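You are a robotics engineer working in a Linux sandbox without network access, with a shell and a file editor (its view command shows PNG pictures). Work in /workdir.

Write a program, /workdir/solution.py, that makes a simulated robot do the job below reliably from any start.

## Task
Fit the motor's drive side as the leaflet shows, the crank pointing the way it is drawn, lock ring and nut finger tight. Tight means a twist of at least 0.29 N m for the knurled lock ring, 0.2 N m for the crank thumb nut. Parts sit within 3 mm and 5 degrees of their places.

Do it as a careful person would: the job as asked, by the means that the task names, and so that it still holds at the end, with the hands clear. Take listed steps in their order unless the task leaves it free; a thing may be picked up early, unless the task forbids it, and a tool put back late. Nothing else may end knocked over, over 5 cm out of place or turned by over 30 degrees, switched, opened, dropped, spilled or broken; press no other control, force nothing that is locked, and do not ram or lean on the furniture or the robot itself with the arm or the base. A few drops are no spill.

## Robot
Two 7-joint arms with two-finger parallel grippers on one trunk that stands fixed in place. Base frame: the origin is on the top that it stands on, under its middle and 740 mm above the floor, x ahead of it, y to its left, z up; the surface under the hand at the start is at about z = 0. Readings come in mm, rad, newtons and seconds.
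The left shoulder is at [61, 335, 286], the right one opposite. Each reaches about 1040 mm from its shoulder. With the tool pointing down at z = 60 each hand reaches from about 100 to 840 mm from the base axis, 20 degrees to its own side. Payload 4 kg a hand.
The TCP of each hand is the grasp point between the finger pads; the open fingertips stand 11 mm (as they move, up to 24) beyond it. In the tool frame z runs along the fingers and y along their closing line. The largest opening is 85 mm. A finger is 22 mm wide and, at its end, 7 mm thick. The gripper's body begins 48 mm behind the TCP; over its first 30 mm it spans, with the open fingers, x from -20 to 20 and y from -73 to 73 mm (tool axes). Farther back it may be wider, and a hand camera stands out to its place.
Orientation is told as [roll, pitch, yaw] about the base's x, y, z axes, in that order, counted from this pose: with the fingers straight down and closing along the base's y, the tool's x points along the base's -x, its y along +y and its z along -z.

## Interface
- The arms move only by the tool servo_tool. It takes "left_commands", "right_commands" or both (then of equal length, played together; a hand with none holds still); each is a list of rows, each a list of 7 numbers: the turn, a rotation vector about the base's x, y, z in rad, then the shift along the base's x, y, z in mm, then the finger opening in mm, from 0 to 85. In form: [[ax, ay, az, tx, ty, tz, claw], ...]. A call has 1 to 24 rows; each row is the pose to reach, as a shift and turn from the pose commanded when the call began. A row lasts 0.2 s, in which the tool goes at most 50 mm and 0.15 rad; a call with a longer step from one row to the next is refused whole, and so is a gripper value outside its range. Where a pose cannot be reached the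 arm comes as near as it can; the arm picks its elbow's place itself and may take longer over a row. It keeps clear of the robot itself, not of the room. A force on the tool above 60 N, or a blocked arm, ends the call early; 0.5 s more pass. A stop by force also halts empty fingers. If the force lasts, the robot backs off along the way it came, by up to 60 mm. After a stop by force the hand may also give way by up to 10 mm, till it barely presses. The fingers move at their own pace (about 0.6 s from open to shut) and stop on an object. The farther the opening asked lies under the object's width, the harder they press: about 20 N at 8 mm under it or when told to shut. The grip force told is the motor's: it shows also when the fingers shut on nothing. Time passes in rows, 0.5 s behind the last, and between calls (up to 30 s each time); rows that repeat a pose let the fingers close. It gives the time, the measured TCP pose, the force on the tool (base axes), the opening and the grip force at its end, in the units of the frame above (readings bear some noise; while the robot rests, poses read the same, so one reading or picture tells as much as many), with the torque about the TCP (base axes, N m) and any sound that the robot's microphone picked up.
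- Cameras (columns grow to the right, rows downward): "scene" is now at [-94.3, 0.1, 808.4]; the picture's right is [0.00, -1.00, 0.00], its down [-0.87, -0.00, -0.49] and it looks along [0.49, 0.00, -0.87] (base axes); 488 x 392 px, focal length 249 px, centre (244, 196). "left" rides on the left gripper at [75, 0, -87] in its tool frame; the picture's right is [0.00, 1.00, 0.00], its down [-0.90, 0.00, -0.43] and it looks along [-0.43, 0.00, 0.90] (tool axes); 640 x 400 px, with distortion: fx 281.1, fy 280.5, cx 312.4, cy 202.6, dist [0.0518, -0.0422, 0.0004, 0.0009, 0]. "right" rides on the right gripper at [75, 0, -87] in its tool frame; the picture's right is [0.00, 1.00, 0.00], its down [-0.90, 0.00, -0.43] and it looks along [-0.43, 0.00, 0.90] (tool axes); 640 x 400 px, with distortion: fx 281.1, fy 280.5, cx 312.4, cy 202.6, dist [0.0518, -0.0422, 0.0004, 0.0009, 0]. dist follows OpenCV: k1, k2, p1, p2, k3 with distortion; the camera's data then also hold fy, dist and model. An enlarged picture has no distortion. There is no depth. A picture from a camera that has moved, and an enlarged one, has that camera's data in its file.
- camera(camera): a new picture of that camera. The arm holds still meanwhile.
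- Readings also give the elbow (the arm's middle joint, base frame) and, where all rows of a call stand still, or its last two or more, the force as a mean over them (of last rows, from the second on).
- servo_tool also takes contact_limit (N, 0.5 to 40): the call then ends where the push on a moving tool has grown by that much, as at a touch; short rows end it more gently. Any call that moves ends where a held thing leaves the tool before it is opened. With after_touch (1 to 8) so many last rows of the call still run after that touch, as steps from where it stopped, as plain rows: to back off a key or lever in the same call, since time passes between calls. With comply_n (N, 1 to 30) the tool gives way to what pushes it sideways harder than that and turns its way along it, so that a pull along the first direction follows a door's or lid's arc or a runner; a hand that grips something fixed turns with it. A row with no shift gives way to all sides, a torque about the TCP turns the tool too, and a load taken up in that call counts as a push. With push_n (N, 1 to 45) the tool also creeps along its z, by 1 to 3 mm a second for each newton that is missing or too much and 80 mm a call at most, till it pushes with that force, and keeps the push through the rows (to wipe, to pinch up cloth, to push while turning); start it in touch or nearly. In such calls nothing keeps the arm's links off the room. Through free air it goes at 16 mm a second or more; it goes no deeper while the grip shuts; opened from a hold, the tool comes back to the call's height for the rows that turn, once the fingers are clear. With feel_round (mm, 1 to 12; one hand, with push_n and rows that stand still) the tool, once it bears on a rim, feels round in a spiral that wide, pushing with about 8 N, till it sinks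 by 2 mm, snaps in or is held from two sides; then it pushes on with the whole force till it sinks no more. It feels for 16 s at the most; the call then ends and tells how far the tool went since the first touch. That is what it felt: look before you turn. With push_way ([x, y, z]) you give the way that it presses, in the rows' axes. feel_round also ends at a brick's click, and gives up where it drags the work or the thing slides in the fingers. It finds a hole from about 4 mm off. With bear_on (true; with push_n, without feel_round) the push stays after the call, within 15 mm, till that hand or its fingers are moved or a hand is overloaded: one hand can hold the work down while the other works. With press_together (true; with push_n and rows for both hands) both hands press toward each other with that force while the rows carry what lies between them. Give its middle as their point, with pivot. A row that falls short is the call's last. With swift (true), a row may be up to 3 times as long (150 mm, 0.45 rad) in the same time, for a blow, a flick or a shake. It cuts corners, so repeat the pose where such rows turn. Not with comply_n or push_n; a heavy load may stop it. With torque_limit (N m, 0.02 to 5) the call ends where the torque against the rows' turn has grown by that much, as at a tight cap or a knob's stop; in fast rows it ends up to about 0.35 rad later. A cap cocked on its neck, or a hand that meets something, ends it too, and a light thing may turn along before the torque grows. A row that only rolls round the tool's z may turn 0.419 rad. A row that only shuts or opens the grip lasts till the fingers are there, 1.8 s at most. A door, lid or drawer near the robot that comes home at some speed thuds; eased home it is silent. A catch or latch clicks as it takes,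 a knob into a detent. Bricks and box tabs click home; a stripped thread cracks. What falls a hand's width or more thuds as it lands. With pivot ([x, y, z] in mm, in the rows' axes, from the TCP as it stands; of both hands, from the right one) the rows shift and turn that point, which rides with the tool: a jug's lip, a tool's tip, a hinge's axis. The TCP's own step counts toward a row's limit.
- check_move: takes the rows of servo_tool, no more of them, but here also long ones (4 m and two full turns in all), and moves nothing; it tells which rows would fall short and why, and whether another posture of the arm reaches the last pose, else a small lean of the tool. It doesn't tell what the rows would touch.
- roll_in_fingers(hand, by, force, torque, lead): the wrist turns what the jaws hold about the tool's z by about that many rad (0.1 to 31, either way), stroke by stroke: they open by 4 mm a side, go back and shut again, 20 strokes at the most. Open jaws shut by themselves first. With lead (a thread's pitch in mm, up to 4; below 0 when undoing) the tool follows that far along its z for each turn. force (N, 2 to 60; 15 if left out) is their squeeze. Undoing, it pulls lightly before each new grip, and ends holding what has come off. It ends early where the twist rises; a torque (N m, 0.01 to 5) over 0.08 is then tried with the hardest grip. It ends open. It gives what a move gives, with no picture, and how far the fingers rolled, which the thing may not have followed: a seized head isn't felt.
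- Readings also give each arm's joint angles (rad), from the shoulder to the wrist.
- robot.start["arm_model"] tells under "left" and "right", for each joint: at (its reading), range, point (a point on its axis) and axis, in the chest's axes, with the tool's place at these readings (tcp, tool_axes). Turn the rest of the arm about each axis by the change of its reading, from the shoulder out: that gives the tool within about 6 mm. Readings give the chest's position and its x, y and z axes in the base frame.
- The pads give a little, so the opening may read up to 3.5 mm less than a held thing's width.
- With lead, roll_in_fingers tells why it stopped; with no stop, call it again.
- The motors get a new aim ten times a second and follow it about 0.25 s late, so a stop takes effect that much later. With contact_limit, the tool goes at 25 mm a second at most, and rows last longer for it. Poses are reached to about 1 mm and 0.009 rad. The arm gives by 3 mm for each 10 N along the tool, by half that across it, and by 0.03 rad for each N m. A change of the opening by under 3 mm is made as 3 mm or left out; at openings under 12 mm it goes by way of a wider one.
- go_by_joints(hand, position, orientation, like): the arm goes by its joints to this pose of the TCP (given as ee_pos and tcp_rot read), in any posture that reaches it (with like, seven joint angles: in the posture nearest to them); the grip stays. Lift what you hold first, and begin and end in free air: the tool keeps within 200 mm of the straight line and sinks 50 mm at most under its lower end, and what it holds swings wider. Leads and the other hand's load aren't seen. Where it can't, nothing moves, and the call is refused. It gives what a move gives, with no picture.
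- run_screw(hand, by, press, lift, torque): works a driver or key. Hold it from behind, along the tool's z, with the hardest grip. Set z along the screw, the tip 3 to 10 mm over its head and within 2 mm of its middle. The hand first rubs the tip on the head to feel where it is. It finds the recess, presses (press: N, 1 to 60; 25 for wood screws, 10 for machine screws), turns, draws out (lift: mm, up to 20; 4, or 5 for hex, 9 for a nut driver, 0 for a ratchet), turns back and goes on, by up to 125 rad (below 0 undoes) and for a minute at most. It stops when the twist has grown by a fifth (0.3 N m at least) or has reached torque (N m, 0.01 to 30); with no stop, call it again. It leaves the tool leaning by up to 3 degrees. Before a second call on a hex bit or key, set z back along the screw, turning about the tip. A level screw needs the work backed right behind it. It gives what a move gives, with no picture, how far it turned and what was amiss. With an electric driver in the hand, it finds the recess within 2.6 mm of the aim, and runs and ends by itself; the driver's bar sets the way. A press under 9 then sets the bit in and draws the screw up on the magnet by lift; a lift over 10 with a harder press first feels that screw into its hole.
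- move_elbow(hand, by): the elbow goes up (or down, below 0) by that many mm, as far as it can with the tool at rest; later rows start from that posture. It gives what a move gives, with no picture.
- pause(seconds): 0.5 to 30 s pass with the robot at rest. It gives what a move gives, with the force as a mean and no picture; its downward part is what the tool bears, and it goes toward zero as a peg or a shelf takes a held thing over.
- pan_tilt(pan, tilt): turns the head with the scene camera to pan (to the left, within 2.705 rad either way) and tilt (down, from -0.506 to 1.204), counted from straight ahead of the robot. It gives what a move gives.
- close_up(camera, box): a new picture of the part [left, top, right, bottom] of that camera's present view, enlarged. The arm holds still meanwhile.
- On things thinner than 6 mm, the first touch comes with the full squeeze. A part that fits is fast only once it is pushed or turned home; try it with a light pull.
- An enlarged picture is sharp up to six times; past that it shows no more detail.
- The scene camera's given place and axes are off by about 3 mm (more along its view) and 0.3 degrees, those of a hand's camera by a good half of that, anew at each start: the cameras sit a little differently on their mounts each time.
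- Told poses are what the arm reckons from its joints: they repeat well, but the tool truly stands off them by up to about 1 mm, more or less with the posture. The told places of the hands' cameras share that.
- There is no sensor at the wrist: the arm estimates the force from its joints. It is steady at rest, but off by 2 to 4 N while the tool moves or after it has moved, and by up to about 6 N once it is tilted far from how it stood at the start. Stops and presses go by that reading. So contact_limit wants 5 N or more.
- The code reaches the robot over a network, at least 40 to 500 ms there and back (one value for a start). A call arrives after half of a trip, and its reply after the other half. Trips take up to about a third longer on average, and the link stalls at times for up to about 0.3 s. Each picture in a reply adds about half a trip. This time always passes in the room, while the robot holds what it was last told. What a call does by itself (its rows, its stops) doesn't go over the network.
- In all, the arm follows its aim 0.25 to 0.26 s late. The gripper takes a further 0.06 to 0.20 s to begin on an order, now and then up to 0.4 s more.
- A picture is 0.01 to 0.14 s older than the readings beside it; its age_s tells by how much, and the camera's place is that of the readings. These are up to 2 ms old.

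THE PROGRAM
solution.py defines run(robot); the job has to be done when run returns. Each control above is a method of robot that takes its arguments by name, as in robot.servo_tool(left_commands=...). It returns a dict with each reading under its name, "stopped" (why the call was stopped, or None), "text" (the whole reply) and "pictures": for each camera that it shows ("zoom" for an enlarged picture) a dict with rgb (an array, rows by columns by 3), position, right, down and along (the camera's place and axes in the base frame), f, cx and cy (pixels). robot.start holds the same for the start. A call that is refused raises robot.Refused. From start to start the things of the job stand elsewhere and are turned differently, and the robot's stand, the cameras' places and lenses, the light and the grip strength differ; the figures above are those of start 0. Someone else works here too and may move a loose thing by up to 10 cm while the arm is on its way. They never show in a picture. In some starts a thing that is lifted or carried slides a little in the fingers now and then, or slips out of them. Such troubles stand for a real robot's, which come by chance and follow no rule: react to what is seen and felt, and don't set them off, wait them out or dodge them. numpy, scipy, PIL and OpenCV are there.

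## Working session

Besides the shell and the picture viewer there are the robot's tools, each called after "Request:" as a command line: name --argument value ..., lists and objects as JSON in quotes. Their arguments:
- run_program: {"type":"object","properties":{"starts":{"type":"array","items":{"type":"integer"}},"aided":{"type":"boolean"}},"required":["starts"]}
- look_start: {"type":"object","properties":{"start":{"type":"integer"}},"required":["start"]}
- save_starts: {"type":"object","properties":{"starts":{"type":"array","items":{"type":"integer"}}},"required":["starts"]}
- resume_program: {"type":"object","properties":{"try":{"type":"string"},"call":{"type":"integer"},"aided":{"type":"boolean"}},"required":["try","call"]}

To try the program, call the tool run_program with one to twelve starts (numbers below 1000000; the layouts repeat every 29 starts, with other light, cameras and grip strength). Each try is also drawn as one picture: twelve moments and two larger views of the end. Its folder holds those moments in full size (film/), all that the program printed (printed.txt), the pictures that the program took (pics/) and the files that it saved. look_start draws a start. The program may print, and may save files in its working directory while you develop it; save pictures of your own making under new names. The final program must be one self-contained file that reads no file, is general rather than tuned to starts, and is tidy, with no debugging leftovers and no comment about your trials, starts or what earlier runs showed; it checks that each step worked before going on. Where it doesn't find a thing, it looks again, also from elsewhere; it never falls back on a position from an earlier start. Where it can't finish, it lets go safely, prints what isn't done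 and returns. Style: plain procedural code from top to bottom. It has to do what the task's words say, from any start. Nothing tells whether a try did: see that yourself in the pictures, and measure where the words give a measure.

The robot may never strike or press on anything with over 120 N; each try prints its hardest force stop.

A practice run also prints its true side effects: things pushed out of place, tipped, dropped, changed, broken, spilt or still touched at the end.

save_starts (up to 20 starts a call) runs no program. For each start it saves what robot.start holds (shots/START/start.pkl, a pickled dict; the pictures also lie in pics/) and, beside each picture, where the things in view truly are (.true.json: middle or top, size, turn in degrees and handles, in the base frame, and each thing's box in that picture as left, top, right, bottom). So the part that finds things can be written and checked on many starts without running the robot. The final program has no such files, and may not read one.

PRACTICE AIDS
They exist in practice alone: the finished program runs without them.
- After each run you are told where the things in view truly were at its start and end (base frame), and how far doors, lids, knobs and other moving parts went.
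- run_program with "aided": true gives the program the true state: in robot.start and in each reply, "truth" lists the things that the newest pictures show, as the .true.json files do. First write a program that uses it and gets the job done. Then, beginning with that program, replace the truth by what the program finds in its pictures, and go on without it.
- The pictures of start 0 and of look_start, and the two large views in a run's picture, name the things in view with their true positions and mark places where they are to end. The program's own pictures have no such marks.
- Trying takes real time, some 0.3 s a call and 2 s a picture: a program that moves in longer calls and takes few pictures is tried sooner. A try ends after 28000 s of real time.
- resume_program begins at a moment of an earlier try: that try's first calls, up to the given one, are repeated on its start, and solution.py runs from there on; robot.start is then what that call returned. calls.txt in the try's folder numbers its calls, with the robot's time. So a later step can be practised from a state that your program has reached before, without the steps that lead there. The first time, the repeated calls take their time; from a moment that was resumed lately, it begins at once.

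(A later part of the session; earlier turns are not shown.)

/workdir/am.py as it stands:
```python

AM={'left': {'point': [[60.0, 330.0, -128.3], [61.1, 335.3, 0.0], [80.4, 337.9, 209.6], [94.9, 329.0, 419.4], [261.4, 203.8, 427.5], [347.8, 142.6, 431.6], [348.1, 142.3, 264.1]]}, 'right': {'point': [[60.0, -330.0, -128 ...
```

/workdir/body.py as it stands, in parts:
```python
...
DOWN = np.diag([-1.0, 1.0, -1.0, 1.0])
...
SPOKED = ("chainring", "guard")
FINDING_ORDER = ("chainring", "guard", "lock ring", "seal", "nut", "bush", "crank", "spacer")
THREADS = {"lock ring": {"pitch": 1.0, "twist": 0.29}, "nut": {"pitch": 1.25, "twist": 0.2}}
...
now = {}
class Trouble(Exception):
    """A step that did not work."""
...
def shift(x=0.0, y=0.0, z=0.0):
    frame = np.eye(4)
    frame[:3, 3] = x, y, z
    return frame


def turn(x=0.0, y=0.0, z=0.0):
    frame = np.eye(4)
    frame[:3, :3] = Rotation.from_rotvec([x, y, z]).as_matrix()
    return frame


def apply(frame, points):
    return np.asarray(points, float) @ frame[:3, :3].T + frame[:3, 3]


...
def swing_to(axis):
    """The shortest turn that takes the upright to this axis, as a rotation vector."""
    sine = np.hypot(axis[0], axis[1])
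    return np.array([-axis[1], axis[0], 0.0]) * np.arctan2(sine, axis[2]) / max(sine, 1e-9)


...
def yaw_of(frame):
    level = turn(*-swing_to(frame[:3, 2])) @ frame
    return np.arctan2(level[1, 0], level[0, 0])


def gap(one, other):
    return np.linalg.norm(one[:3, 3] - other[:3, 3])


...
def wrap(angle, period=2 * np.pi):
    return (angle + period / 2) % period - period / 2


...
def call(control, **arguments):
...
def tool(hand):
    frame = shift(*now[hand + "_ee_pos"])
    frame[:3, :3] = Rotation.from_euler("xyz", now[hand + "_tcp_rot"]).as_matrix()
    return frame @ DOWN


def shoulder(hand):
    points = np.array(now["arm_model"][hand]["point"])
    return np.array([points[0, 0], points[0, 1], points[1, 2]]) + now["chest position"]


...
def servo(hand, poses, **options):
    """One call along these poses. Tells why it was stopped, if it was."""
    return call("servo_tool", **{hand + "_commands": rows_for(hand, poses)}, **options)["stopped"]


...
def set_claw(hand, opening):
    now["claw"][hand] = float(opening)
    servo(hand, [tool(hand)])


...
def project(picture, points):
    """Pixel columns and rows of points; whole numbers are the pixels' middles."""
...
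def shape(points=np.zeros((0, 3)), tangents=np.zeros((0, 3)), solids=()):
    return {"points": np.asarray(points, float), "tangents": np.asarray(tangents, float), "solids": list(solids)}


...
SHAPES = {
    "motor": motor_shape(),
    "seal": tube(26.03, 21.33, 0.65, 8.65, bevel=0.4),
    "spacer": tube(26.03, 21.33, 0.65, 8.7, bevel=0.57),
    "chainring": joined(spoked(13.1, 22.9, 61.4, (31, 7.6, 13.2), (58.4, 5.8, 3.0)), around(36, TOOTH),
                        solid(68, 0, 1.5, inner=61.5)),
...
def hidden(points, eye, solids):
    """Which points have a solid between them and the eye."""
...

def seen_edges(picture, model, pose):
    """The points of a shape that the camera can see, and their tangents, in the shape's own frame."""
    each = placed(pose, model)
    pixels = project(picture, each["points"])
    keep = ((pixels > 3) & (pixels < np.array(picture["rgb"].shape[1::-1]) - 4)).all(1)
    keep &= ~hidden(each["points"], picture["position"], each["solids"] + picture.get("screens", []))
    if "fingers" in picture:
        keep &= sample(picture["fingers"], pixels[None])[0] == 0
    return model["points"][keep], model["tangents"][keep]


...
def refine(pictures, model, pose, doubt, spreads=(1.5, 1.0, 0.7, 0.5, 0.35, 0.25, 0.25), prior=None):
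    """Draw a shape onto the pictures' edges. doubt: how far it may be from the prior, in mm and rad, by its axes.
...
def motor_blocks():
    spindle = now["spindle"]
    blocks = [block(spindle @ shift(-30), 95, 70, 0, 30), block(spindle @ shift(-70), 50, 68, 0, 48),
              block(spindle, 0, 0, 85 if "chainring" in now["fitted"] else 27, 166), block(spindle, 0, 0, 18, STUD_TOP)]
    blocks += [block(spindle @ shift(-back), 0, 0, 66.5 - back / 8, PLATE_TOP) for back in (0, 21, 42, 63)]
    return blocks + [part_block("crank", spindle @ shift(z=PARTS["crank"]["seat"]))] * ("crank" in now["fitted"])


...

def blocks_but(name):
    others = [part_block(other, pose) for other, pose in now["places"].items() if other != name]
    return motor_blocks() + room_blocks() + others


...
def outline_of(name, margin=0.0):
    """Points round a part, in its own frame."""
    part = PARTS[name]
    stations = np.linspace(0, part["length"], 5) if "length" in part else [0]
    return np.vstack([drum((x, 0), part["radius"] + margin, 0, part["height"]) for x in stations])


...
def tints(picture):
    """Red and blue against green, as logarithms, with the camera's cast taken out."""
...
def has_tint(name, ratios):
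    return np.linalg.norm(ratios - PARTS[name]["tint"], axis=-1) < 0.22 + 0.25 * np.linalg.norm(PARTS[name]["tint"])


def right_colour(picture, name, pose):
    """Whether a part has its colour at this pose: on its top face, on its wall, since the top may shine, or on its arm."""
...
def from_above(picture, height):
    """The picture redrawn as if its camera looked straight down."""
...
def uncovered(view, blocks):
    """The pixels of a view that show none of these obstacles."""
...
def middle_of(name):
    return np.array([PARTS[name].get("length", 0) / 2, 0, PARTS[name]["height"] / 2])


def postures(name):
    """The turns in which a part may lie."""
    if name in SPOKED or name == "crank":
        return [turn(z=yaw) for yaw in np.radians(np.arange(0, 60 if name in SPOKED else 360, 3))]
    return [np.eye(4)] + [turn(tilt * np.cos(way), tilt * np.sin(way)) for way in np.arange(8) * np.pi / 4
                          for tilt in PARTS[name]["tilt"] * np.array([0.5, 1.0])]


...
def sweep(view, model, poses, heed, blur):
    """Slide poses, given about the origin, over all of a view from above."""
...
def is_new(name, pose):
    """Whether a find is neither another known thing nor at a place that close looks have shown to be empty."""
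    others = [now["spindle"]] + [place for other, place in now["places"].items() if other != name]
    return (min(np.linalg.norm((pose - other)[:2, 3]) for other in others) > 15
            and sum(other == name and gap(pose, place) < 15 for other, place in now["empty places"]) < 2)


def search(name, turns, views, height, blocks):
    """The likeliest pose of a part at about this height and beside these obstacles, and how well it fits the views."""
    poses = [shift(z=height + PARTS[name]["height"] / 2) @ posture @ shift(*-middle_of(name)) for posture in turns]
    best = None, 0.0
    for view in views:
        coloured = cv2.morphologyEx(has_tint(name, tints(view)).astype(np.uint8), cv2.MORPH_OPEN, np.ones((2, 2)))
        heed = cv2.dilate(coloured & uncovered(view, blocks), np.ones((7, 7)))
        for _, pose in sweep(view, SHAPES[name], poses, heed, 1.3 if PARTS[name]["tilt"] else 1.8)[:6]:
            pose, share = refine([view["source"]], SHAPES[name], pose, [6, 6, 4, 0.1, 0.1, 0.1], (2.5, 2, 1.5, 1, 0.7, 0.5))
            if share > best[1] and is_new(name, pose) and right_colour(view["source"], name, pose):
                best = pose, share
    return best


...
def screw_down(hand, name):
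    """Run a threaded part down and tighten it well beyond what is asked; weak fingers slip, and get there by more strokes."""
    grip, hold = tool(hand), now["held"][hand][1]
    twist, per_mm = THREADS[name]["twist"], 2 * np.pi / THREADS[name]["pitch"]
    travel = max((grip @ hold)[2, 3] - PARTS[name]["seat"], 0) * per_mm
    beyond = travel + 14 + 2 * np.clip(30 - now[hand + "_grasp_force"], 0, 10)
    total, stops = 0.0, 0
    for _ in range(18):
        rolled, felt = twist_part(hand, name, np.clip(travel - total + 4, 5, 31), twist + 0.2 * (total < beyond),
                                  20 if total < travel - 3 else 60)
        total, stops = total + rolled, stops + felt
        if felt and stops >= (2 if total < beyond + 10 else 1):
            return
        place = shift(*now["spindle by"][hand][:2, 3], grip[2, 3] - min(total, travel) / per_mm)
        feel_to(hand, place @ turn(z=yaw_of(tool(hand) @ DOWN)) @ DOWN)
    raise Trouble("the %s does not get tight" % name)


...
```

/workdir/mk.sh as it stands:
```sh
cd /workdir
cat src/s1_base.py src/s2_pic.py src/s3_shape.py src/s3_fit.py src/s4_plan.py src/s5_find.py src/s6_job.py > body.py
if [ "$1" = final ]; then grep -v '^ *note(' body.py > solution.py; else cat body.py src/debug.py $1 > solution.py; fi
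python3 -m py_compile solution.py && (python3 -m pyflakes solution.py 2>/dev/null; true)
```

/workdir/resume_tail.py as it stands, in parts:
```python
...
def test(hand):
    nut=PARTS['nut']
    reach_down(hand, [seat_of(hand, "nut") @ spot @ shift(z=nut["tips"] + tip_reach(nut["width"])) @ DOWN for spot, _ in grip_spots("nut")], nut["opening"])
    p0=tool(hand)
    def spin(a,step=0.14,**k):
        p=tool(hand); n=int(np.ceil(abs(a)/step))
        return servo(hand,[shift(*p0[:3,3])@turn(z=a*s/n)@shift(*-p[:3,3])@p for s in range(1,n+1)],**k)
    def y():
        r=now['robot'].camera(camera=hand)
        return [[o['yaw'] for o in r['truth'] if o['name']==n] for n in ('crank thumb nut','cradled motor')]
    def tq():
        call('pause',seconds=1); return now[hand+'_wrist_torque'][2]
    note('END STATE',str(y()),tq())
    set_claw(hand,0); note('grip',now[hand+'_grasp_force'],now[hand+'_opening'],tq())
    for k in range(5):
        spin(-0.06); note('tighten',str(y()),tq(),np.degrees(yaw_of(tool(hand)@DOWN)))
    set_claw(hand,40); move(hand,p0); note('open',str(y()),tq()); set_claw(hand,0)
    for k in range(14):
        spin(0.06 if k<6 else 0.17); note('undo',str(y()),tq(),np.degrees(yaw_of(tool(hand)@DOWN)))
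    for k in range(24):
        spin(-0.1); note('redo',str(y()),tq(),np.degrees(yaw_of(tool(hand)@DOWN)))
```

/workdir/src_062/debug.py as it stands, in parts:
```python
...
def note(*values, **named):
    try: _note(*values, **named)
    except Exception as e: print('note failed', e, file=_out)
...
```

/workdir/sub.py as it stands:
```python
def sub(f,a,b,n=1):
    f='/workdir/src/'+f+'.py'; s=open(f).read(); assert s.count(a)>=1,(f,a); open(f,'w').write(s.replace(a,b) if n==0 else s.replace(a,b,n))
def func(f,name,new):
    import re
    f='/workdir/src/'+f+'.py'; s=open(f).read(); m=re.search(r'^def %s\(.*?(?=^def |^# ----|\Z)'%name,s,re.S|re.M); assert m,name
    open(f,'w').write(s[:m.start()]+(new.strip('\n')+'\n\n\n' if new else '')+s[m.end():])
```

```bash
cd /workdir; cp final_062.py solution.py; cat runs/063_start1161/notes.txt | cut -c1-150
```

```text
2795 #-1 feel_to short=0.61 stopped= force=[-0.4, -0.6, 0.5] 
2797 #-1 END STATE [[69.0], [-92.0]] 0.08 
2800 #-1 grip 21.80 27.60 0.15 
2802 #-1 tighten [[69.0], [-92.0]] 0.03 -94.31 
2805 #-1 tighten [[69.0], [-92.0]] 0.18 -98.20 
2808 #-1 tighten [[69.0], [-92.0]] 0.23 -101.36 
2810 #-1 tighten [[69.0], [-92.0]] 0.04 -104.68 
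2813 #-1 tighten [[69.0], [-92.0]] 0.09 -108.17 
2817 #-1 open [[69.0], [-92.0]] -0.12 
2821 #-1 undo [[69.0], [-92.0]] -0.12 -88.29 
2824 #-1 undo [[69.0], [-92.0]] 0.10 -84.57 
2826 #-1 undo [[69.0], [-92.0]] 0.04 -81.30 
2829 #-1 undo [[69.0], [-92.0]] 0.08 -77.81 
2832 #-1 undo [[69.0], [-92.0]] -0.05 -74.37 
2834 #-1 undo [[69.0], [-92.0]] -0.03 -70.88 
2837 #-1 undo [[70.0], [-92.0]] -0.10 -61.31 
2840 #-1 undo [[70.0], [-92.0]] -0.01 -51.39 
2843 #-1 undo [[70.0], [-92.0]] -0.04 -41.82 
2846 #-1 undo [[71.0], [-92.0]] -0.06 -32.09 
2849 #-1 undo [[71.0], [-92.0]] 0.15 -22.17 
2852 #-1 undo [[71.0], [-92.0]] -0.04 -12.60 
2855 #-1 undo [[72.0], [-92.0]] -0.09 -2.87 
2858 #-1 undo [[72.0], [-92.0]] -0.15 6.76 
2860 #-1 redo [[72.0], [-92.0]] -0.17 1.26 
2863 #-1 redo [[72.0], [-92.0]] 0.03 -4.47 
2866 #-1 redo [[72.0], [-92.0]] 0.03 -10.03 
2868 #-1 redo [[72.0], [-92.0]] 0.09 -15.58 
2871 #-1 redo [[72.0], [-92.0]] 0.14 -21.37 
2874 #-1 redo [[72.0], [-92.0]] 0.15 -27.22 
2876 #-1 redo [[72.0], [-92.0]] 0.06 -33.12 
2879 #-1 redo [[72.0], [-92.0]] -0.03 -38.62 
2882 #-1 redo [[72.0], [-92.0]] -0.09 -44.58 
2884 #-1 redo [[72.0], [-92.0]] -0.03 -50.08 
2887 #-1 redo [[72.0], [-92.0]] 0.01 -55.81 
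2890 #-1 redo [[72.0], [-92.0]] 0.08 -61.71 
2892 #-1 redo [[72.0], [-92.0]] -0.03 -67.32 
2895 #-1 redo [[72.0], [-92.0]] -0.04 -72.88 
2898 #-1 redo [[71.0], [-92.0]] -0.04 -78.90 
2900 #-1 redo [[71.0], [-92.0]] -0.12 -84.63 
2903 #-1 redo [[71.0], [-92.0]] -0.12 -90.30 
2906 #-1 redo [[71.0], [-92.0]] 0.11 -96.03 
2909 #-1 redo [[71.0], [-92.0]] -0.04 -101.82 
2911 #-1 redo [[71.0], [-92.0]] -0.11 -107.60 
2914 #-1 redo [[71.0], [-92.0]] -0.11 -113.27 
2916 #-1 redo [[71.0], [-92.0]] -0.10 -119.00 
2919 #-1 redo [[71.0], [-92.0]] 0.06 -124.62 
2922 #-1 redo [[71.0], [-92.0]] 0.06 -130.18 
```

```bash
cd /workdir; python3 - <<'E'
s=open('t12.py').read()
s=s[:s.index("    note('END STATE'")]
s+='''    def ny(): return y()[0][0]
    t0=_time.time()
    def left(): return _time.time()-t0<1500
    acc=[ny(),0.]
    def total():
        v=ny(); acc[1]+=np.degrees(wrap(np.radians(v-acc[0]))); acc[0]=v; return round(acc[1])
    def home(a=0.):
        set_claw(hand,38); p=tool(hand); spin(wrap(yaw_of(p0@DOWN)+a-yaw_of(p@DOWN),4*np.pi) if False else a-pos[0],0.4); pos[0]=a
    pos=[0.]
    def go(a,step=0.14): spin(a,step); pos[0]+=a
    def loosen(goal=None):
        for k in range(22):
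            home(-1.0); set_claw(hand,0); ys=[total()]
            for j in range(2):
                go(1.0); ys.append(total())
                if goal is None and ys[-1]-ys[-2]>48 or goal is not None and ys[-1]>=goal: note('undo',ys); return ys[-1]
            note('undo',ys)
            if not left(): return None
    free=loosen()
    if free is None: return
    def roll(by,ask):
        now['claw'][hand]=0.
        r=call('roll_in_fingers',hand=hand,by=by,force=60,torque=ask,lead=1.25); now['claw'][hand]=38.
        pos[0]=wrap(yaw_of(tool(hand)@DOWN)-yaw_of(p0@DOWN))
        note('roll ask',ask,total(),r['fingers rolled'],'rose to' in (r['stopped'] or ''))
    home(0.)
    for ask in (0.1,0.1,0.15,0.15,0.2,0.2): roll(2.,ask)
    for k in range(3): roll(5.,0.4)
    for step in (0.4,0.03):
        if not left(): return
        home(1.0); set_claw(hand,0)
        for j in range(2 if step>0.1 else 3):
            go(-1.0 if step>0.1 else -0.6,step)
        note('step',step,total())
    for push in (2.5,):
        home(1.0); set_claw(hand,0); base=p0.copy()
        p=tool(hand)
        servo(hand,[shift(*p0[:3,3])@turn(z=-0.14*s)@shift(*-p[:3,3])@p@shift(0,push,0) for s in range(0,15)]); pos[0]-=0.14*14
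        note('push',push,total(),now[hand+'_ft_force'],str(y()))
'''
open('t13.py','w').write(s)
E
cat am.py t13.py > resume_tail.py; sh mk.sh resume_tail.py
```

```text
(no output)
```

Request:
resume_program --try "062_start1161" --call 486 --aided true

```text
start 1161: the program ran to its end; ended at 3020 s after 183 calls; force stops 0; side effects: drive nut is still touched; picture: runs/064_start1161/film.png
truly, at the start (base frame, mm): dust seal middle [147.0, 234.0, 5.0], turned 171.0 degrees; chainring spacer middle [308.0, -171.0, 14.0], turned 10.0 degrees; dished chainring middle [415.0, 225.0, 21.0], turned -78.0 degrees; chain guard middle [501.0, -284.0, 20.0], turned 1.0 degrees; spindle bush middle [161.0, -335.0, 5.0], turned -2.0 degrees; short crank middle [283.0, 176.0, 18.0], turned -99.0 degrees; knurled lock ring middle [173.0, -131.0, 6.0], turned -63.0 degrees; crank thumb nut middle [234.0, 24.0, 12.0], turned -158.0 degrees; cradled motor middle [405.0, -6.0, 113.0], turned -90.0 degrees; motor leaflet middle [625.0, 260.0, 133.0], turned -90.0 degrees; drive kit board middle [375.0, -10.0, 5.0], turned -90.0 degrees
truly, at the end (base frame, mm): dust seal middle [405.0, -35.0, 131.0], turned 170.0 degrees; chainring spacer middle [406.0, -35.0, 140.0], turned 21.0 degrees; dished chainring middle [406.0, -35.0, 143.0], turned -92.0 degrees; chain guard middle [406.0, -35.0, 154.0], turned 28.0 degrees; spindle bush middle [406.0, -35.0, 182.0], turned 44.0 degrees; short crank middle [408.0, -109.0, 196.0], turned -88.0 degrees; knurled lock ring middle [406.0, -35.0, 171.0], turned -81.0 degrees; crank thumb nut middle [406.0, -35.0, 212.0], turned 91.0 degrees; cradled motor middle [406.0, -6.0, 113.0], turned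 -92.0 degrees; drive kit board middle [376.0, -10.0, 5.0], turned -90.0 degrees; motor leaflet middle [625.0, 260.0, 133.0], turned -90.0 degrees
END fitted 8 t 3020 real 642 cpu 2
```

```bash
cd /workdir; cp final_062.py solution.py; cat runs/064_start1161/notes.txt | cut -c1-170
```

```text
2795 #-1 feel_to short=1.02 stopped= force=[-0.4, -0.8, 0.4] 
2804 #-1 undo [0, 0, 1] 
2813 #-1 undo [1, 2, 3] 
2823 #-1 undo [3, 3, 4] 
2833 #-1 undo [4, 4, 5] 
2843 #-1 undo [5, 5, 5] 
2852 #-1 undo [5, 6, 6] 
2862 #-1 undo [6, 7, 7] 
2873 #-1 undo [7, 7, 8] 
2883 #-1 undo [8, 8, 9] 
2893 #-1 undo [9, 9, 9] 
2904 #-1 undo [9, 10, 10] 
2914 #-1 undo [10, 11, 11] 
2923 #-1 undo [11, 12, 12] 
2934 #-1 undo [12, 13, 13] 
2944 #-1 undo [13, 14, 14] 
2955 #-1 undo [14, 15, 15] 
2967 #-1 undo [15, 16, 16] 
2979 #-1 undo [16, 17, 17] 
2989 #-1 undo [17, 18, 18] 
3000 #-1 undo [19, 19, 20] 
3010 #-1 undo [20, 20, 21] 
3020 #-1 undo [21, 21, 22] 
```

```bash
cd /workdir; ls runs/062_start2918/pics | grep png | wc -l; ls runs/062_start2918/pics | grep png | tr '\n' ' ' | cut -c1-2200; echo; grep -n close_up runs/062_start2918/calls.txt | awk '{printf "%s@%s ", $1, $2}' | sed 's/[0-9]*://g'
```

```text
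159
000_left.png 000_right.png 000_scene.png 001_zoom.png 002_zoom.png 010_zoom.png 015_zoom.png 021_zoom.png 026_zoom.png 030_zoom.png 031_zoom.png 037_zoom.png 041_zoom.png 056_zoom.png 059_zoom.png 066_zoom.png 074_zoom.png 078_zoom.png 084_zoom.png 088_zoom.png 091_zoom.png 098_zoom.png 102_zoom.png 106_zoom.png 112_zoom.png 116_zoom.png 119_zoom.png 123_zoom.png 126_zoom.png 129_zoom.png 133_zoom.png 139_zoom.png 145_zoom.png 149_zoom.png 155_zoom.png 158_zoom.png 162_zoom.png 168_zoom.png 171_zoom.png 176_zoom.png 189_zoom.png 193_zoom.png 199_zoom.png 202_zoom.png 205_zoom.png 221_zoom.png 224_zoom.png 228_zoom.png 240_zoom.png 243_zoom.png 244_zoom.png 248_zoom.png 252_zoom.png 264_zoom.png 268_zoom.png 274_zoom.png 280_zoom.png 283_zoom.png 284_zoom.png 288_zoom.png 292_zoom.png 297_zoom.png 303_zoom.png 306_zoom.png 307_zoom.png 311_zoom.png 315_zoom.png 320_zoom.png 323_zoom.png 326_zoom.png 332_zoom.png 336_zoom.png 340_zoom.png 341_zoom.png 345_zoom.png 349_zoom.png 350_zoom.png 351_zoom.png 353_zoom.png 354_zoom.png 355_zoom.png 358_zoom.png 359_zoom.png 366_zoom.png 367_zoom.png 373_zoom.png 374_zoom.png 380_zoom.png 381_zoom.png 388_zoom.png 389_zoom.png 395_zoom.png 396_zoom.png 401_zoom.png 402_zoom.png 406_zoom.png 410_zoom.png 413_zoom.png 414_zoom.png 415_zoom.png 416_zoom.png 417_zoom.png 418_zoom.png 422_zoom.png 423_zoom.png 428_zoom.png 429_zoom.png 435_zoom.png 436_zoom.png 443_zoom.png 444_zoom.png 450_zoom.png 451_zoom.png 457_zoom.png 458_zoom.png 464_zoom.png 465_zoom.png 468_zoom.png 472_zoom.png 476_zoom.png 483_zoom.png 487_zoom.png 491_zoom.png 492_zoom.png 493_zoom.png 495_zoom.png 496_zoom.png 497_zoom.png 500_zoom.png 501_zoom.png 506_zoom.png 507_zoom.png 513_zoom.png 514_zoom.png 521_zoom.png 522_zoom.png 528_zoom.png 529_zoom.png 535_zoom.png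 536_zoom.png 542_zoom.png 543_zoom.png 546_zoom.png 550_zoom.png 554_zoom.png 559_zoom.png 563_zoom.png 566_zoom.png 572_zoom.png 577_zoom.png 581_zoom.png 595_zoom.png 601_zoom.png 606_zoom.png 609_zoom.png 612_zoom.png 637_zoom.png 643_zoom.png 660_zoom.png 

1@0.1 2@4.3 8@16.2 12@23.5 17@31.4 21@38.7 24@42.7 25@42.9 29@64.7 33@68.1 45@84.7 48@89.5 54@94.5 60@107.2 64@110.6 69@116.5 72@121.0 75@126.5 81@131.6 84@137.4 88@140.9 93@147.1 96@151.9 99@157.8 102@160.5 105@163.3 108@166.0 111@169.2 117@174.4 122@182.9 126@186.5 131@193.1 134@198.0 137@203.7 143@209.2 146@214.2 150@218.0 162@235.0 166@238.4 171@244.0 174@248.3 177@253.0 190@451.1 193@457.0 197@460.4 208@478.2 211@483.9 212@484.1 215@496.3 219@499.7 231@515.9 235@519.3 240@525.1 246@532.4 249@537.3 250@537.5 253@550.1 257@553.5 262@559.3 268@565.4 271@570.3 272@570.5 275@582.9 279@586.2 284@592.3 287@597.3 290@601.5 296@607.1 299@613.6 303@620.5 304@620.7 308@636.7 312@643.6 313@643.8 314@652.5 315@652.7 316@660.2 317@660.5 320@672.8 321@673.0 327@688.0 328@688.3 334@703.2 335@703.5 341@720.5 342@720.8 348@738.0 349@738.3 355@754.9 356@755.1 361@767.3 362@767.5 365@778.2 369@782.4 372@786.5 373@786.7 374@795.5 375@795.7 376@803.6 377@803.9 380@816.2 381@816.5 386@828.3 387@828.5 393@843.3 394@843.5 400@860.5 401@860.7 407@878.4 408@878.6 414@895.3 415@895.5 420@908.1 421@908.3 424@919.0 428@923.1 432@927.3 439@936.7 443@940.6 447@948.4 448@948.7 449@957.8 450@958.0 451@965.6 452@965.8 455@978.0 456@978.2 461@989.9 462@990.1 468@1005.2 469@1005.4 475@1022.3 476@1022.5 482@1039.9 483@1040.1 489@1057.3 490@1057.5 495@1070.5 496@1070.7 499@1081.8 503@1086.0 507@1090.3 512@1096.3 516@1105.8 519@1109.8 525@1115.3 529@1126.6 533@1129.9 547@1152.3 553@1162.7 558@1168.5 561@1172.8 564@1175.9 585@1525.3 591@1533.7 607@1563.8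 
```

```bash
cd /workdir; python3 - <<'E'
import cv2,numpy as np
ks=[336,340,341,345,349,350,351,353,406,410,413,414,468,472,476,483,487,491,546,550,554,559,563,566]
T=[]
for k in ks:
    im=cv2.resize(cv2.imread('runs/062_start2918/pics/%03d_zoom.png'%k),(384,240)); cv2.putText(im,str(k),(4,18),0,.6,(0,255,255),2); T.append(im)
cv2.imwrite('pics/a.png',np.vstack([np.hstack(T[i:i+4]) for i in range(0,24,4)]))
E
```

```text
(no output)
```

View /workdir/pics/a.png

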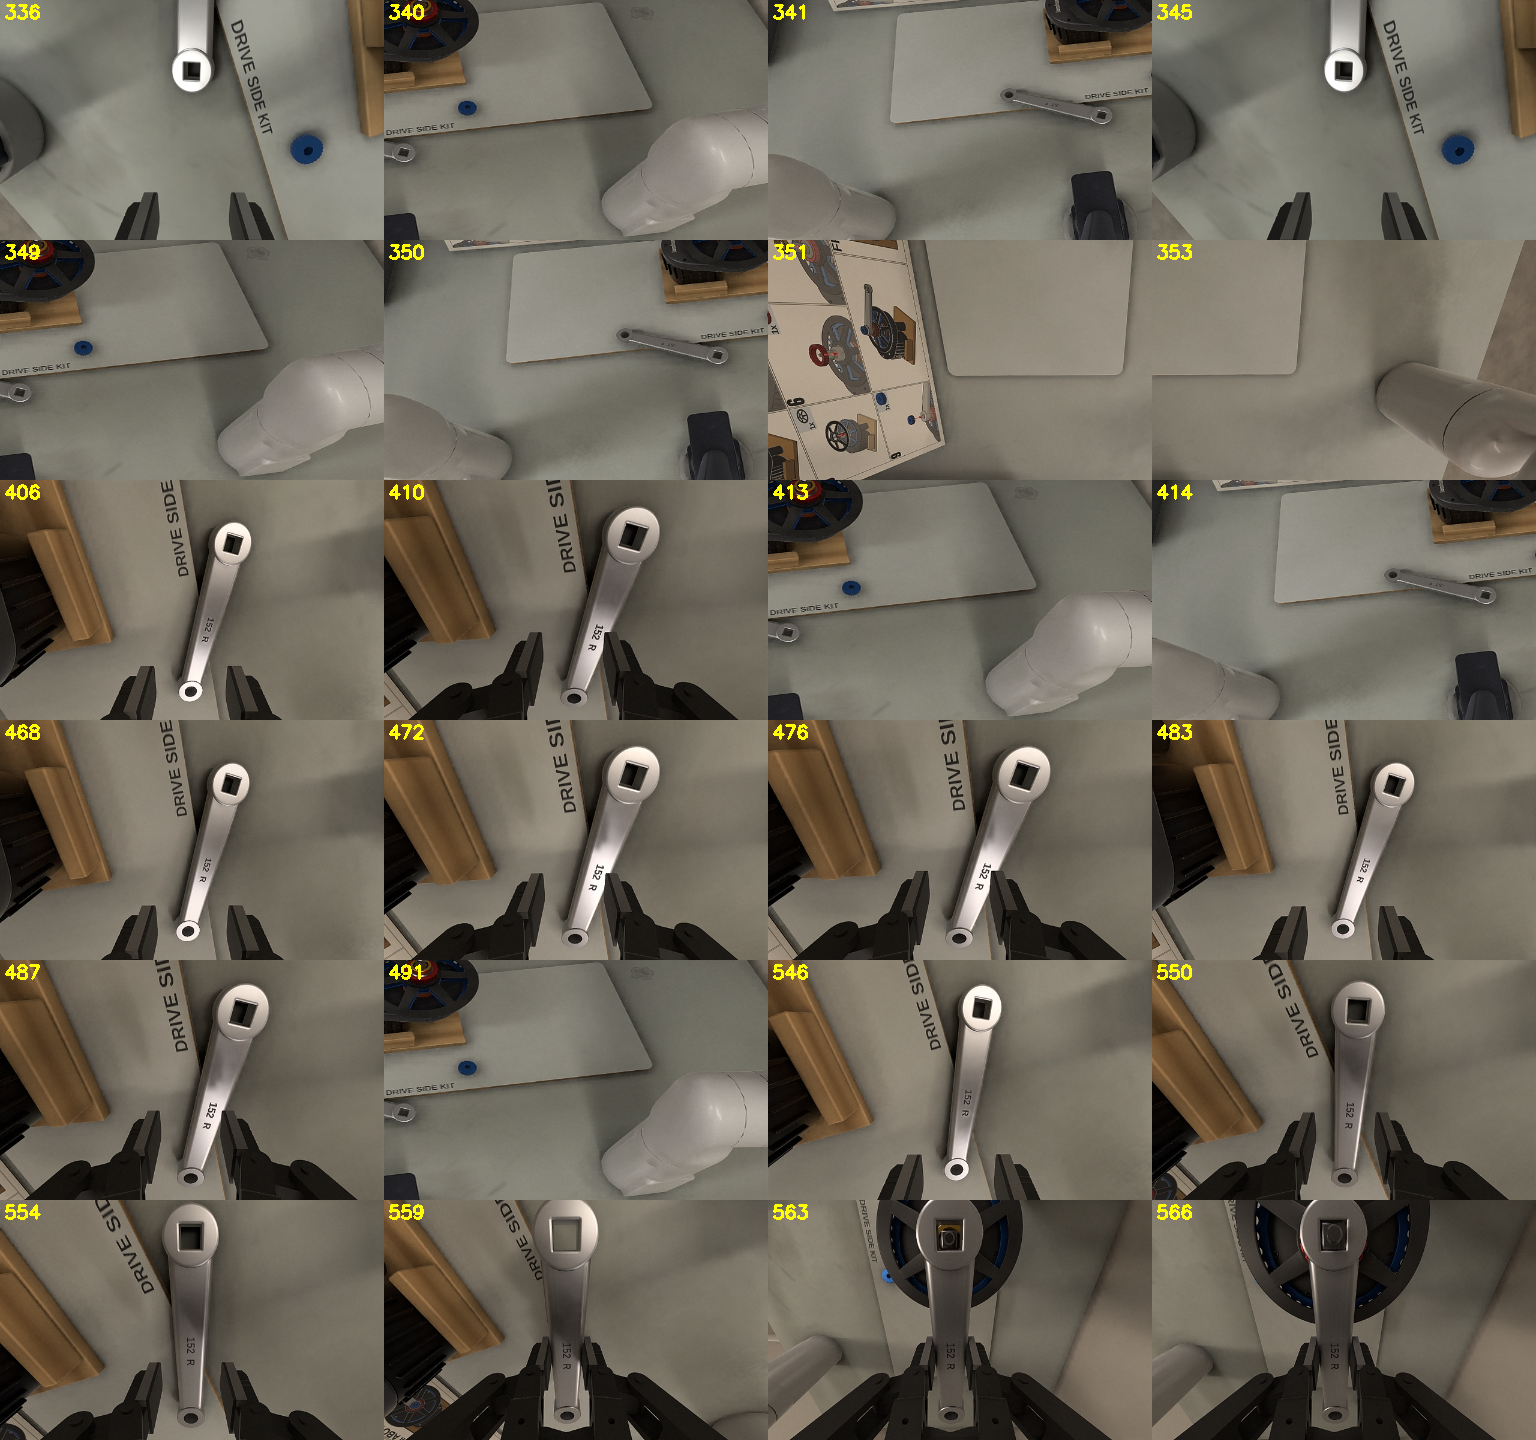

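```bash
cd /workdir; cat runs/062_start2918/pics/341_zoom.json | head -c 900; echo; ls runs/062_start2918/pics | grep -v "png\|zoom.json" | head; cat > o8.py <<'E'
import json,cv2,numpy as np,sys,time
exec(open('body.py').read()); note=lambda *a,**k:None
def load(d,k):
    j=json.load(open('%s/pics/%03d_zoom.json'%(d,k))); p={key:(np.array(v,float) if isinstance(v,list) else v) for key,v in j.items()}
    p['rgb']=cv2.imread('%s/pics/%03d_zoom.png'%(d,k))[...,::-1].copy(); return p
def fmt(p): return "[%.0f %.0f %.0f] tilt(%.0f %.0f) yaw %.1f"%(*apply(p,[74,0,9]),*np.degrees(swing_to(p[:3,2])[:2]),np.degrees(yaw_of(p)))
if __name__=='__main__':
    d='runs/062_start2918'
    now.update(spindle=shift(405,-85)@turn(z=-np.pi/2),places={},fitted=['chainring'],**{'empty places':[],'last taken':None})
    for k in (31,341,350,414):
        pic=load(d,k); view=from_above(pic,9)
        name='crank'; poses=[shift(z=4.5+9)@q@shift(*-middle_of(name)) for q in postures(name)]
        coloured = cv2.morphologyEx(has_tint(name, tints(view)).astype(np.uint8), cv2.MORPH_OPEN, np.ones((2, 2)))
        heed = cv2.dilate(coloured & uncovered(view, motor_blocks()), np.ones((7, 7)))
        print(k,pic['position'],pic['f'],view['low'],view['high'])
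        for sc,pose in sweep(view,SHAPES[name],poses,heed,1.8)[:8]:
            p2,share=refine([pic],SHAPES[name],pose,[6,6,4,.1,.1,.1],(2.5,2,1.5,1,.7,.5))
            print('  %.2f'%sc,fmt(pose),'->',fmt(p2),'%.2f'%share,right_colour(pic,name,p2))
E
python3 o8.py
```

```text
{"position": [-94.8, -10.5, 808.8], "right": [-0.1583, -0.9874, 0.0], "down": [-0.8594, 0.1378, -0.4924], "along": [0.4862, -0.078, -0.8704], "f": 681.1, "cx": 449.5, "cy": 89.2, "age_s": 0.031}
000_left.json
000_right.json
000_scene.json
31 [-94.8 -10.5 808.8] 681.1 [ -25.4847305  -161.76012576    9.        ] [602.03486845 540.0191539    9.        ]
  0.57 [247 40 14] tilt(-0 0) yaw 63.0 -> [244 40 20] tilt(4 -7) yaw 65.6 0.56 True
  0.53 [245 40 14] tilt(-0 0) yaw 66.0 -> [246 39 11] tilt(-2 -8) yaw 65.5 0.43 True
  0.43 [250 37 14] tilt(-0 0) yaw 60.0 -> [248 38 21] tilt(1 -15) yaw 62.9 0.44 True
  0.43 [232 45 13] tilt(-0 0) yaw 75.0 -> [231 45 19] tilt(3 -7) yaw 76.3 0.35 True
  0.39 [188 -97 14] tilt(-0 0) yaw -111.0 -> [189 -96 4] tilt(-2 -21) yaw -112.9 0.58 True
  0.39 [191 -98 14] tilt(-0 0) yaw -108.0 -> [192 -97 5] tilt(-2 -21) yaw -110.3 0.57 True
  0.39 [180 -94 14] tilt(-0 0) yaw -117.0 -> [186 -95 3] tilt(-2 -21) yaw -115.8 0.57 True
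  0.38 [184 -95 14] tilt(-0 0) yaw -114.0 -> [187 -95 4] tilt(-2 -21) yaw -114.5 0.57 True
341 [-94.8 -10.5 808.8] 681.1 [ -25.4847305  -161.76012576    9.        ] [602.03486845 540.0191539    9.        ]
  0.55 [243 40 14] tilt(-0 0) yaw 66.0 -> [244 39 13] tilt(-2 -8) yaw 66.0 0.43 True
  0.52 [245 38 14] tilt(-0 0) yaw 63.0 -> [246 38 12] tilt(-4 -7) yaw 63.3 0.42 True
  0.39 [248 37 14] tilt(-0 0) yaw 60.0 -> [246 39 19] tilt(2 -8) yaw 63.2 0.43 True
  0.38 [253 35 14] tilt(-0 0) yaw 57.0 -> [252 36 21] tilt(3 -8) yaw 58.7 0.33 True
  0.36 [180 -94 14] tilt(-0 0) yaw -117.0 -> [187 -96 4] tilt(-2 -20) yaw -114.4 0.58 True
  0.36 [191 -98 14] tilt(-0 0) yaw -108.0 -> [189 -97 5] tilt(-2 -21) yaw -111.9 0.59 True
  0.36 [188 -97 14] tilt(-0 0) yaw -111.0 -> [188 -96 4] tilt(-2 -21) yaw -113.4 0.59 True
  0.36 [176 -92 14] tilt(-0 0) yaw -120.0 -> [184 -94 3] tilt(-2 -21) yaw -116.9 0.59 True
350 [-94.8 -10.5 808.8] 681.1 [ -25.4847305  -161.76012576    9.        ] [602.03486845 540.0191539    9.        ]
  0.54 [243 40 14] tilt(-0 0) yaw 66.0 -> [246 39 11] tilt(-4 -14) yaw 66.3 0.47 True
  0.52 [245 38 14] tilt(-0 0) yaw 63.0 -> [246 38 12] tilt(-4 -6) yaw 63.3 0.42 True
  0.39 [248 37 14] tilt(-0 0) yaw 60.0 -> [245 39 24] tilt(4 -9) yaw 63.9 0.43 True
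  0.38 [253 35 14] tilt(-0 0) yaw 57.0 -> [251 36 22] tilt(5 -5) yaw 59.2 0.33 True
  0.36 [180 -94 14] tilt(-0 0) yaw -117.0 -> [184 -94 3] tilt(-2 -21) yaw -116.9 0.59 True
  0.36 [191 -98 14] tilt(-0 0) yaw -108.0 -> [190 -97 5] tilt(-2 -21) yaw -111.1 0.60 True
  0.36 [188 -97 14] tilt(-0 0) yaw -111.0 -> [188 -96 4] tilt(-2 -21) yaw -112.9 0.59 True
  0.35 [176 -92 14] tilt(-0 0) yaw -120.0 -> [183 -94 3] tilt(-2 -21) yaw -117.4 0.60 True
414 [-94.8 -10.5 808.8] 681.1 [ -25.4847305  -161.76012576    9.        ] [602.03486845 540.0191539    9.        ]
  0.54 [243 40 14] tilt(-0 0) yaw 66.0 -> [246 39 10] tilt(-4 -14) yaw 66.3 0.47 True
  0.51 [245 38 14] tilt(-0 0) yaw 63.0 -> [246 38 12] tilt(-4 -6) yaw 63.3 0.42 True
  0.38 [248 37 14] tilt(-0 0) yaw 60.0 -> [246 39 20] tilt(3 -9) yaw 63.5 0.42 True
  0.38 [247 40 14] tilt(-0 0) yaw 69.0 -> [247 39 14] tilt(3 4) yaw 69.5 0.25 True
  0.36 [188 -97 14] tilt(-0 0) yaw -111.0 -> [190 -97 4] tilt(-2 -21) yaw -111.9 0.59 True
  0.36 [191 -98 14] tilt(-0 0) yaw -108.0 -> [191 -97 5] tilt(-2 -21) yaw -110.9 0.59 True
  0.36 [180 -94 14] tilt(-0 0) yaw -117.0 -> [185 -95 3] tilt(-2 -21) yaw -116.3 0.58 True
  0.35 [176 -92 14] tilt(-0 0) yaw -120.0 -> [183 -94 2] tilt(-2 -21) yaw -117.7 0.60 True
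```

```bash
cd /workdir; python3 - <<'E'
from sub import *
sub('s3_fit','''def seen_edges(picture, model, pose):''','''def in_picture(picture, pixels):
    return ((pixels > 3) & (pixels < np.array(picture["rgb"].shape[1::-1]) - 4)).all(1)


def seen_edges(picture, model, pose):''')
sub('s3_fit','''    keep = ((pixels > 3) & (pixels < np.array(picture["rgb"].shape[1::-1]) - 4)).all(1)
    keep &= ~hidden(''','''    keep = in_picture(picture, pixels) & ~hidden(''')
sub('s5_find','''    others = [now["spindle"]] + [place for other, place in now["places"].items() if other != name]
''','''    others = [now["spindle"]] + [place for other, place in now["places"].items() if other != name]
    middle = shift(*middle_of(name))
''')
sub('s5_find','''other == name and gap(pose, place) < 15 for''','''other == name and gap(pose @ middle, place @ middle) < 15 for''')
sub('s5_find','''    """The likeliest pose of a part at about this height and beside these obstacles, and how well it fits the views."""''',
'''    """The likeliest pose of a part at about this height and beside these obstacles, and how well it fits the views.

    A fit that runs out of its picture counts for less.
    """''')
sub('s5_find','''    best = None, 0.0
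    for view in views:
''','''    best, best_rank = (None, 0.0), 0.0
    for view in views:
        picture = view["source"]
''')
sub('s5_find','''refine([view["source"]], SHAPES[name], pose, [6, 6, 4''','''refine([picture], SHAPES[name], pose, [6, 6, 4''')
sub('s5_find','''            if share > best[1] and is_new(name, pose) and right_colour(view["source"], name, pose):
                best = pose, share
''','''            rank = share * in_picture(picture, project(picture, apply(pose, outline_of(name)))).mean()
            if rank > best_rank and is_new(name, pose) and right_colour(picture, name, pose):
                best, best_rank = (pose, share), rank
''')
sub('s6_job','''    raise Trouble("the %s does not get tight" % name)
''','''    if travel > 1.5 * per_mm:
        raise Trouble("the %s does not get tight" % name)
    print("The %s is seated, but the fingers slip on it before the wrist feels its twist." % name)
''')
E
cp body.py body_old.py; sh mk.sh final; python3 lint.py; diff final_062.py solution.py; nproc
cat > o9.py <<'E'
import json,cv2,glob,sys,os,numpy as np
from multiprocessing import Pool
cv2.setNumThreads(1)
def mod(f):
    g={'note':lambda *a,**k:None}; exec(open(f).read(),g); return g
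M={'old':mod('final_062.py'),'new':mod('solution.py')}
def load(f):
    j=json.load(open(f)); p={key:(np.array(v,float) if isinstance(v,list) else v) for key,v in j.items()}
    p['rgb']=cv2.imread(f.replace('.json','.png'))[...,::-1].copy(); return p
def one(d):
    fs=sorted(glob.glob(d+'/pics/*_zoom.json'))[:16]
    J=[json.load(open(f)) for f in fs]
    head=[k for k,j in enumerate(J) if j['position'][2]>750 and j['position'][0]<0]
    hands=[k for k in range(len(J)) if k not in head]
    ks=[k for k in head if k>hands[0]][:2]
    eyes=np.array([J[k]['position'] for k in hands[:4]]); sp=eyes[:,:2].mean(0)
    pics=[load(fs[k]) for k in ks]; R={}
    for tag,g in M.items():
        now=g['now']; now.clear(); now.update(spindle=g['shift'](*sp)@g['turn'](z=-np.pi/2),places={},fitted=[],**{'empty places':[],'last taken':None,'chest position':np.array([0,0,286.]),'arm_model':AM})
        views=[g['from_above'](p,9.) for p in pics]; R[tag]={}
        for name in g['FINDING_ORDER']:
            pose,share=g['search'](name,g['postures'](name),views,4.5,g['blocks_but'](name))
            if share>(0.33 if name=='spacer' else .38):
                m=g['apply'](pose,g['middle_of'](name)); now['places'][name]=g['shift'](m[0],m[1],9)@g['turn'](z=0 if g['PARTS'][name]['tilt'] else g['yaw_of'](pose))@g['shift'](*-g['middle_of'](name))
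                R[tag][name]=(m[:2].round(),round(np.degrees(g['yaw_of'](pose))) if name=='crank' else 0,round(share,2))
    out=[]
    for n in M['new']['FINDING_ORDER']:
        a,b=R['old'].get(n),R['new'].get(n)
        if (a is None)!=(b is None) or a is not None and (np.linalg.norm(a[0]-b[0])>5 or abs(a[1]-b[1])>4): out.append((n,a,b))
    return d,len(R['old']),len(R['new']),out
exec(open('am.py').read())
if __name__=='__main__':
    ds=sorted(glob.glob('runs/06[2]_*')+glob.glob('runs/05[259]_*'))
    with Pool(min(8,os.cpu_count())) as P:
        for r in P.imap(one,ds):
            print(r[0][5:],r[1],r[2],*r[3],flush=True)
E
timeout 500 python3 o9.py
```

```text
unused top: {'run'}
459a460,463
> def in_picture(picture, pixels):
>     return ((pixels > 3) & (pixels < np.array(picture["rgb"].shape[1::-1]) - 4)).all(1)
> 
> 
464,465c468
<     keep = ((pixels > 3) & (pixels < np.array(picture["rgb"].shape[1::-1]) - 4)).all(1)
<     keep &= ~hidden(each["points"], picture["position"], each["solids"] + picture.get("screens", []))
---
>     keep = in_picture(picture, pixels) & ~hidden(each["points"], picture["position"], each["solids"] + picture.get("screens", []))
881a885
>     middle = shift(*middle_of(name))
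883c887
<             and sum(other == name and gap(pose, place) < 15 for other, place in now["empty places"]) < 2)
---
>             and sum(other == name and gap(pose @ middle, place @ middle) < 15 for other, place in now["empty places"]) < 2)
887c891,894
<     """The likeliest pose of a part at about this height and beside these obstacles, and how well it fits the views."""
---
>     """The likeliest pose of a part at about this height and beside these obstacles, and how well it fits the views.
> 
>     A fit that runs out of its picture counts for less.
>     """
889c896
<     best = None, 0.0
---
>     best, best_rank = (None, 0.0), 0.0
890a898
>         picture = view["source"]
894,896c902,905
<             pose, share = refine([view["source"]], SHAPES[name], pose, [6, 6, 4, 0.1, 0.1, 0.1], (2.5, 2, 1.5, 1, 0.7, 0.5))
<             if share > best[1] and is_new(name, pose) and right_colour(view["source"], name, pose):
<                 best = pose, share
---
>             pose, share = refine([picture], SHAPES[name], pose, [6, 6, 4, 0.1, 0.1, 0.1], (2.5, 2, 1.5, 1, 0.7, 0.5))
>             rank = share * in_picture(picture, project(picture, apply(pose, outline_of(name)))).mean()
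>             if rank > best_rank and is_new(name, pose) and right_colour(picture, name, pose):
>                 best, best_rank = (pose, share), rank
1314c1323,1325
<     raise Trouble("the %s does not get tight" % name)
---
>     if travel > 1.5 * per_mm:
>         raise Trouble("the %s does not get tight" % name)
>     print("The %s is seated, but the fingers slip on it before the wrist feels its twist." % name)
2
052_start27 8 8
052_start28 8 8
052_start45 8 8
052_start58 8 8
052_start59 8 8
052_start60 8 8
052_start62 8 8
052_start63 8 8
052_start64 8 8
052_start65 8 8
052_start67 8 8
052_start9 8 8
055_start1163 7 7
055_start1169 8 8
055_start1170 8 8
055_start1171 8 8
055_start1172 8 8
055_start1173 8 8
055_start1174 8 8
055_start1175 8 8
055_start1177 8 8
055_start1178 8 8
055_start1179 8 8
055_start1180 8 8
059_start1164 8 8
059_start1165 8 8
059_start1174 8 8
059_start1176 8 8
059_start1181 8 8
059_start1182 8 8
059_start1183 8 8
059_start1184 8 8
059_start1185 8 8
059_start1186 8 8
059_start1187 8 8
059_start1188 8 8
062_start1160 8 8
062_start1161 8 8
```

```bash
cd /workdir; sed -i "s|ds=sorted(.*|ds=sorted(glob.glob('runs/062_*'))[2:]|" o9.py; timeout 280 python3 o9.py; ls runs | sed 's/.*start//' | sort -n | uniq | tr '\n' ' '
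```

```text
062_start1162 8 8
062_start1166 8 8
062_start1167 8 8
062_start1168 8 8
062_start2903 7 7
062_start2909 8 8
062_start2913 8 8
062_start2918 8 8 ('crank', (array([188., -98.]), -113, 0.58), (array([245.,  42.]), 66, 0.56))
062_start2924 8 8
062_start2926 8 8
0 2 3 6 8 9 11 12 13 14 15 16 17 18 19 20 21 22 23 24 25 26 27 28 30 31 33 34 35 36 37 38 39 40 41 43 45 58 59 60 62 63 64 65 67 1160 1161 1162 1163 1164 1165 1166 1167 1168 1169 1170 1171 1172 1173 1174 1175 1176 1177 1178 1179 1180 1181 1182 1183 1184 1185 1186 1187 1188 2903 2909 2913 2918 2924 2926 
```

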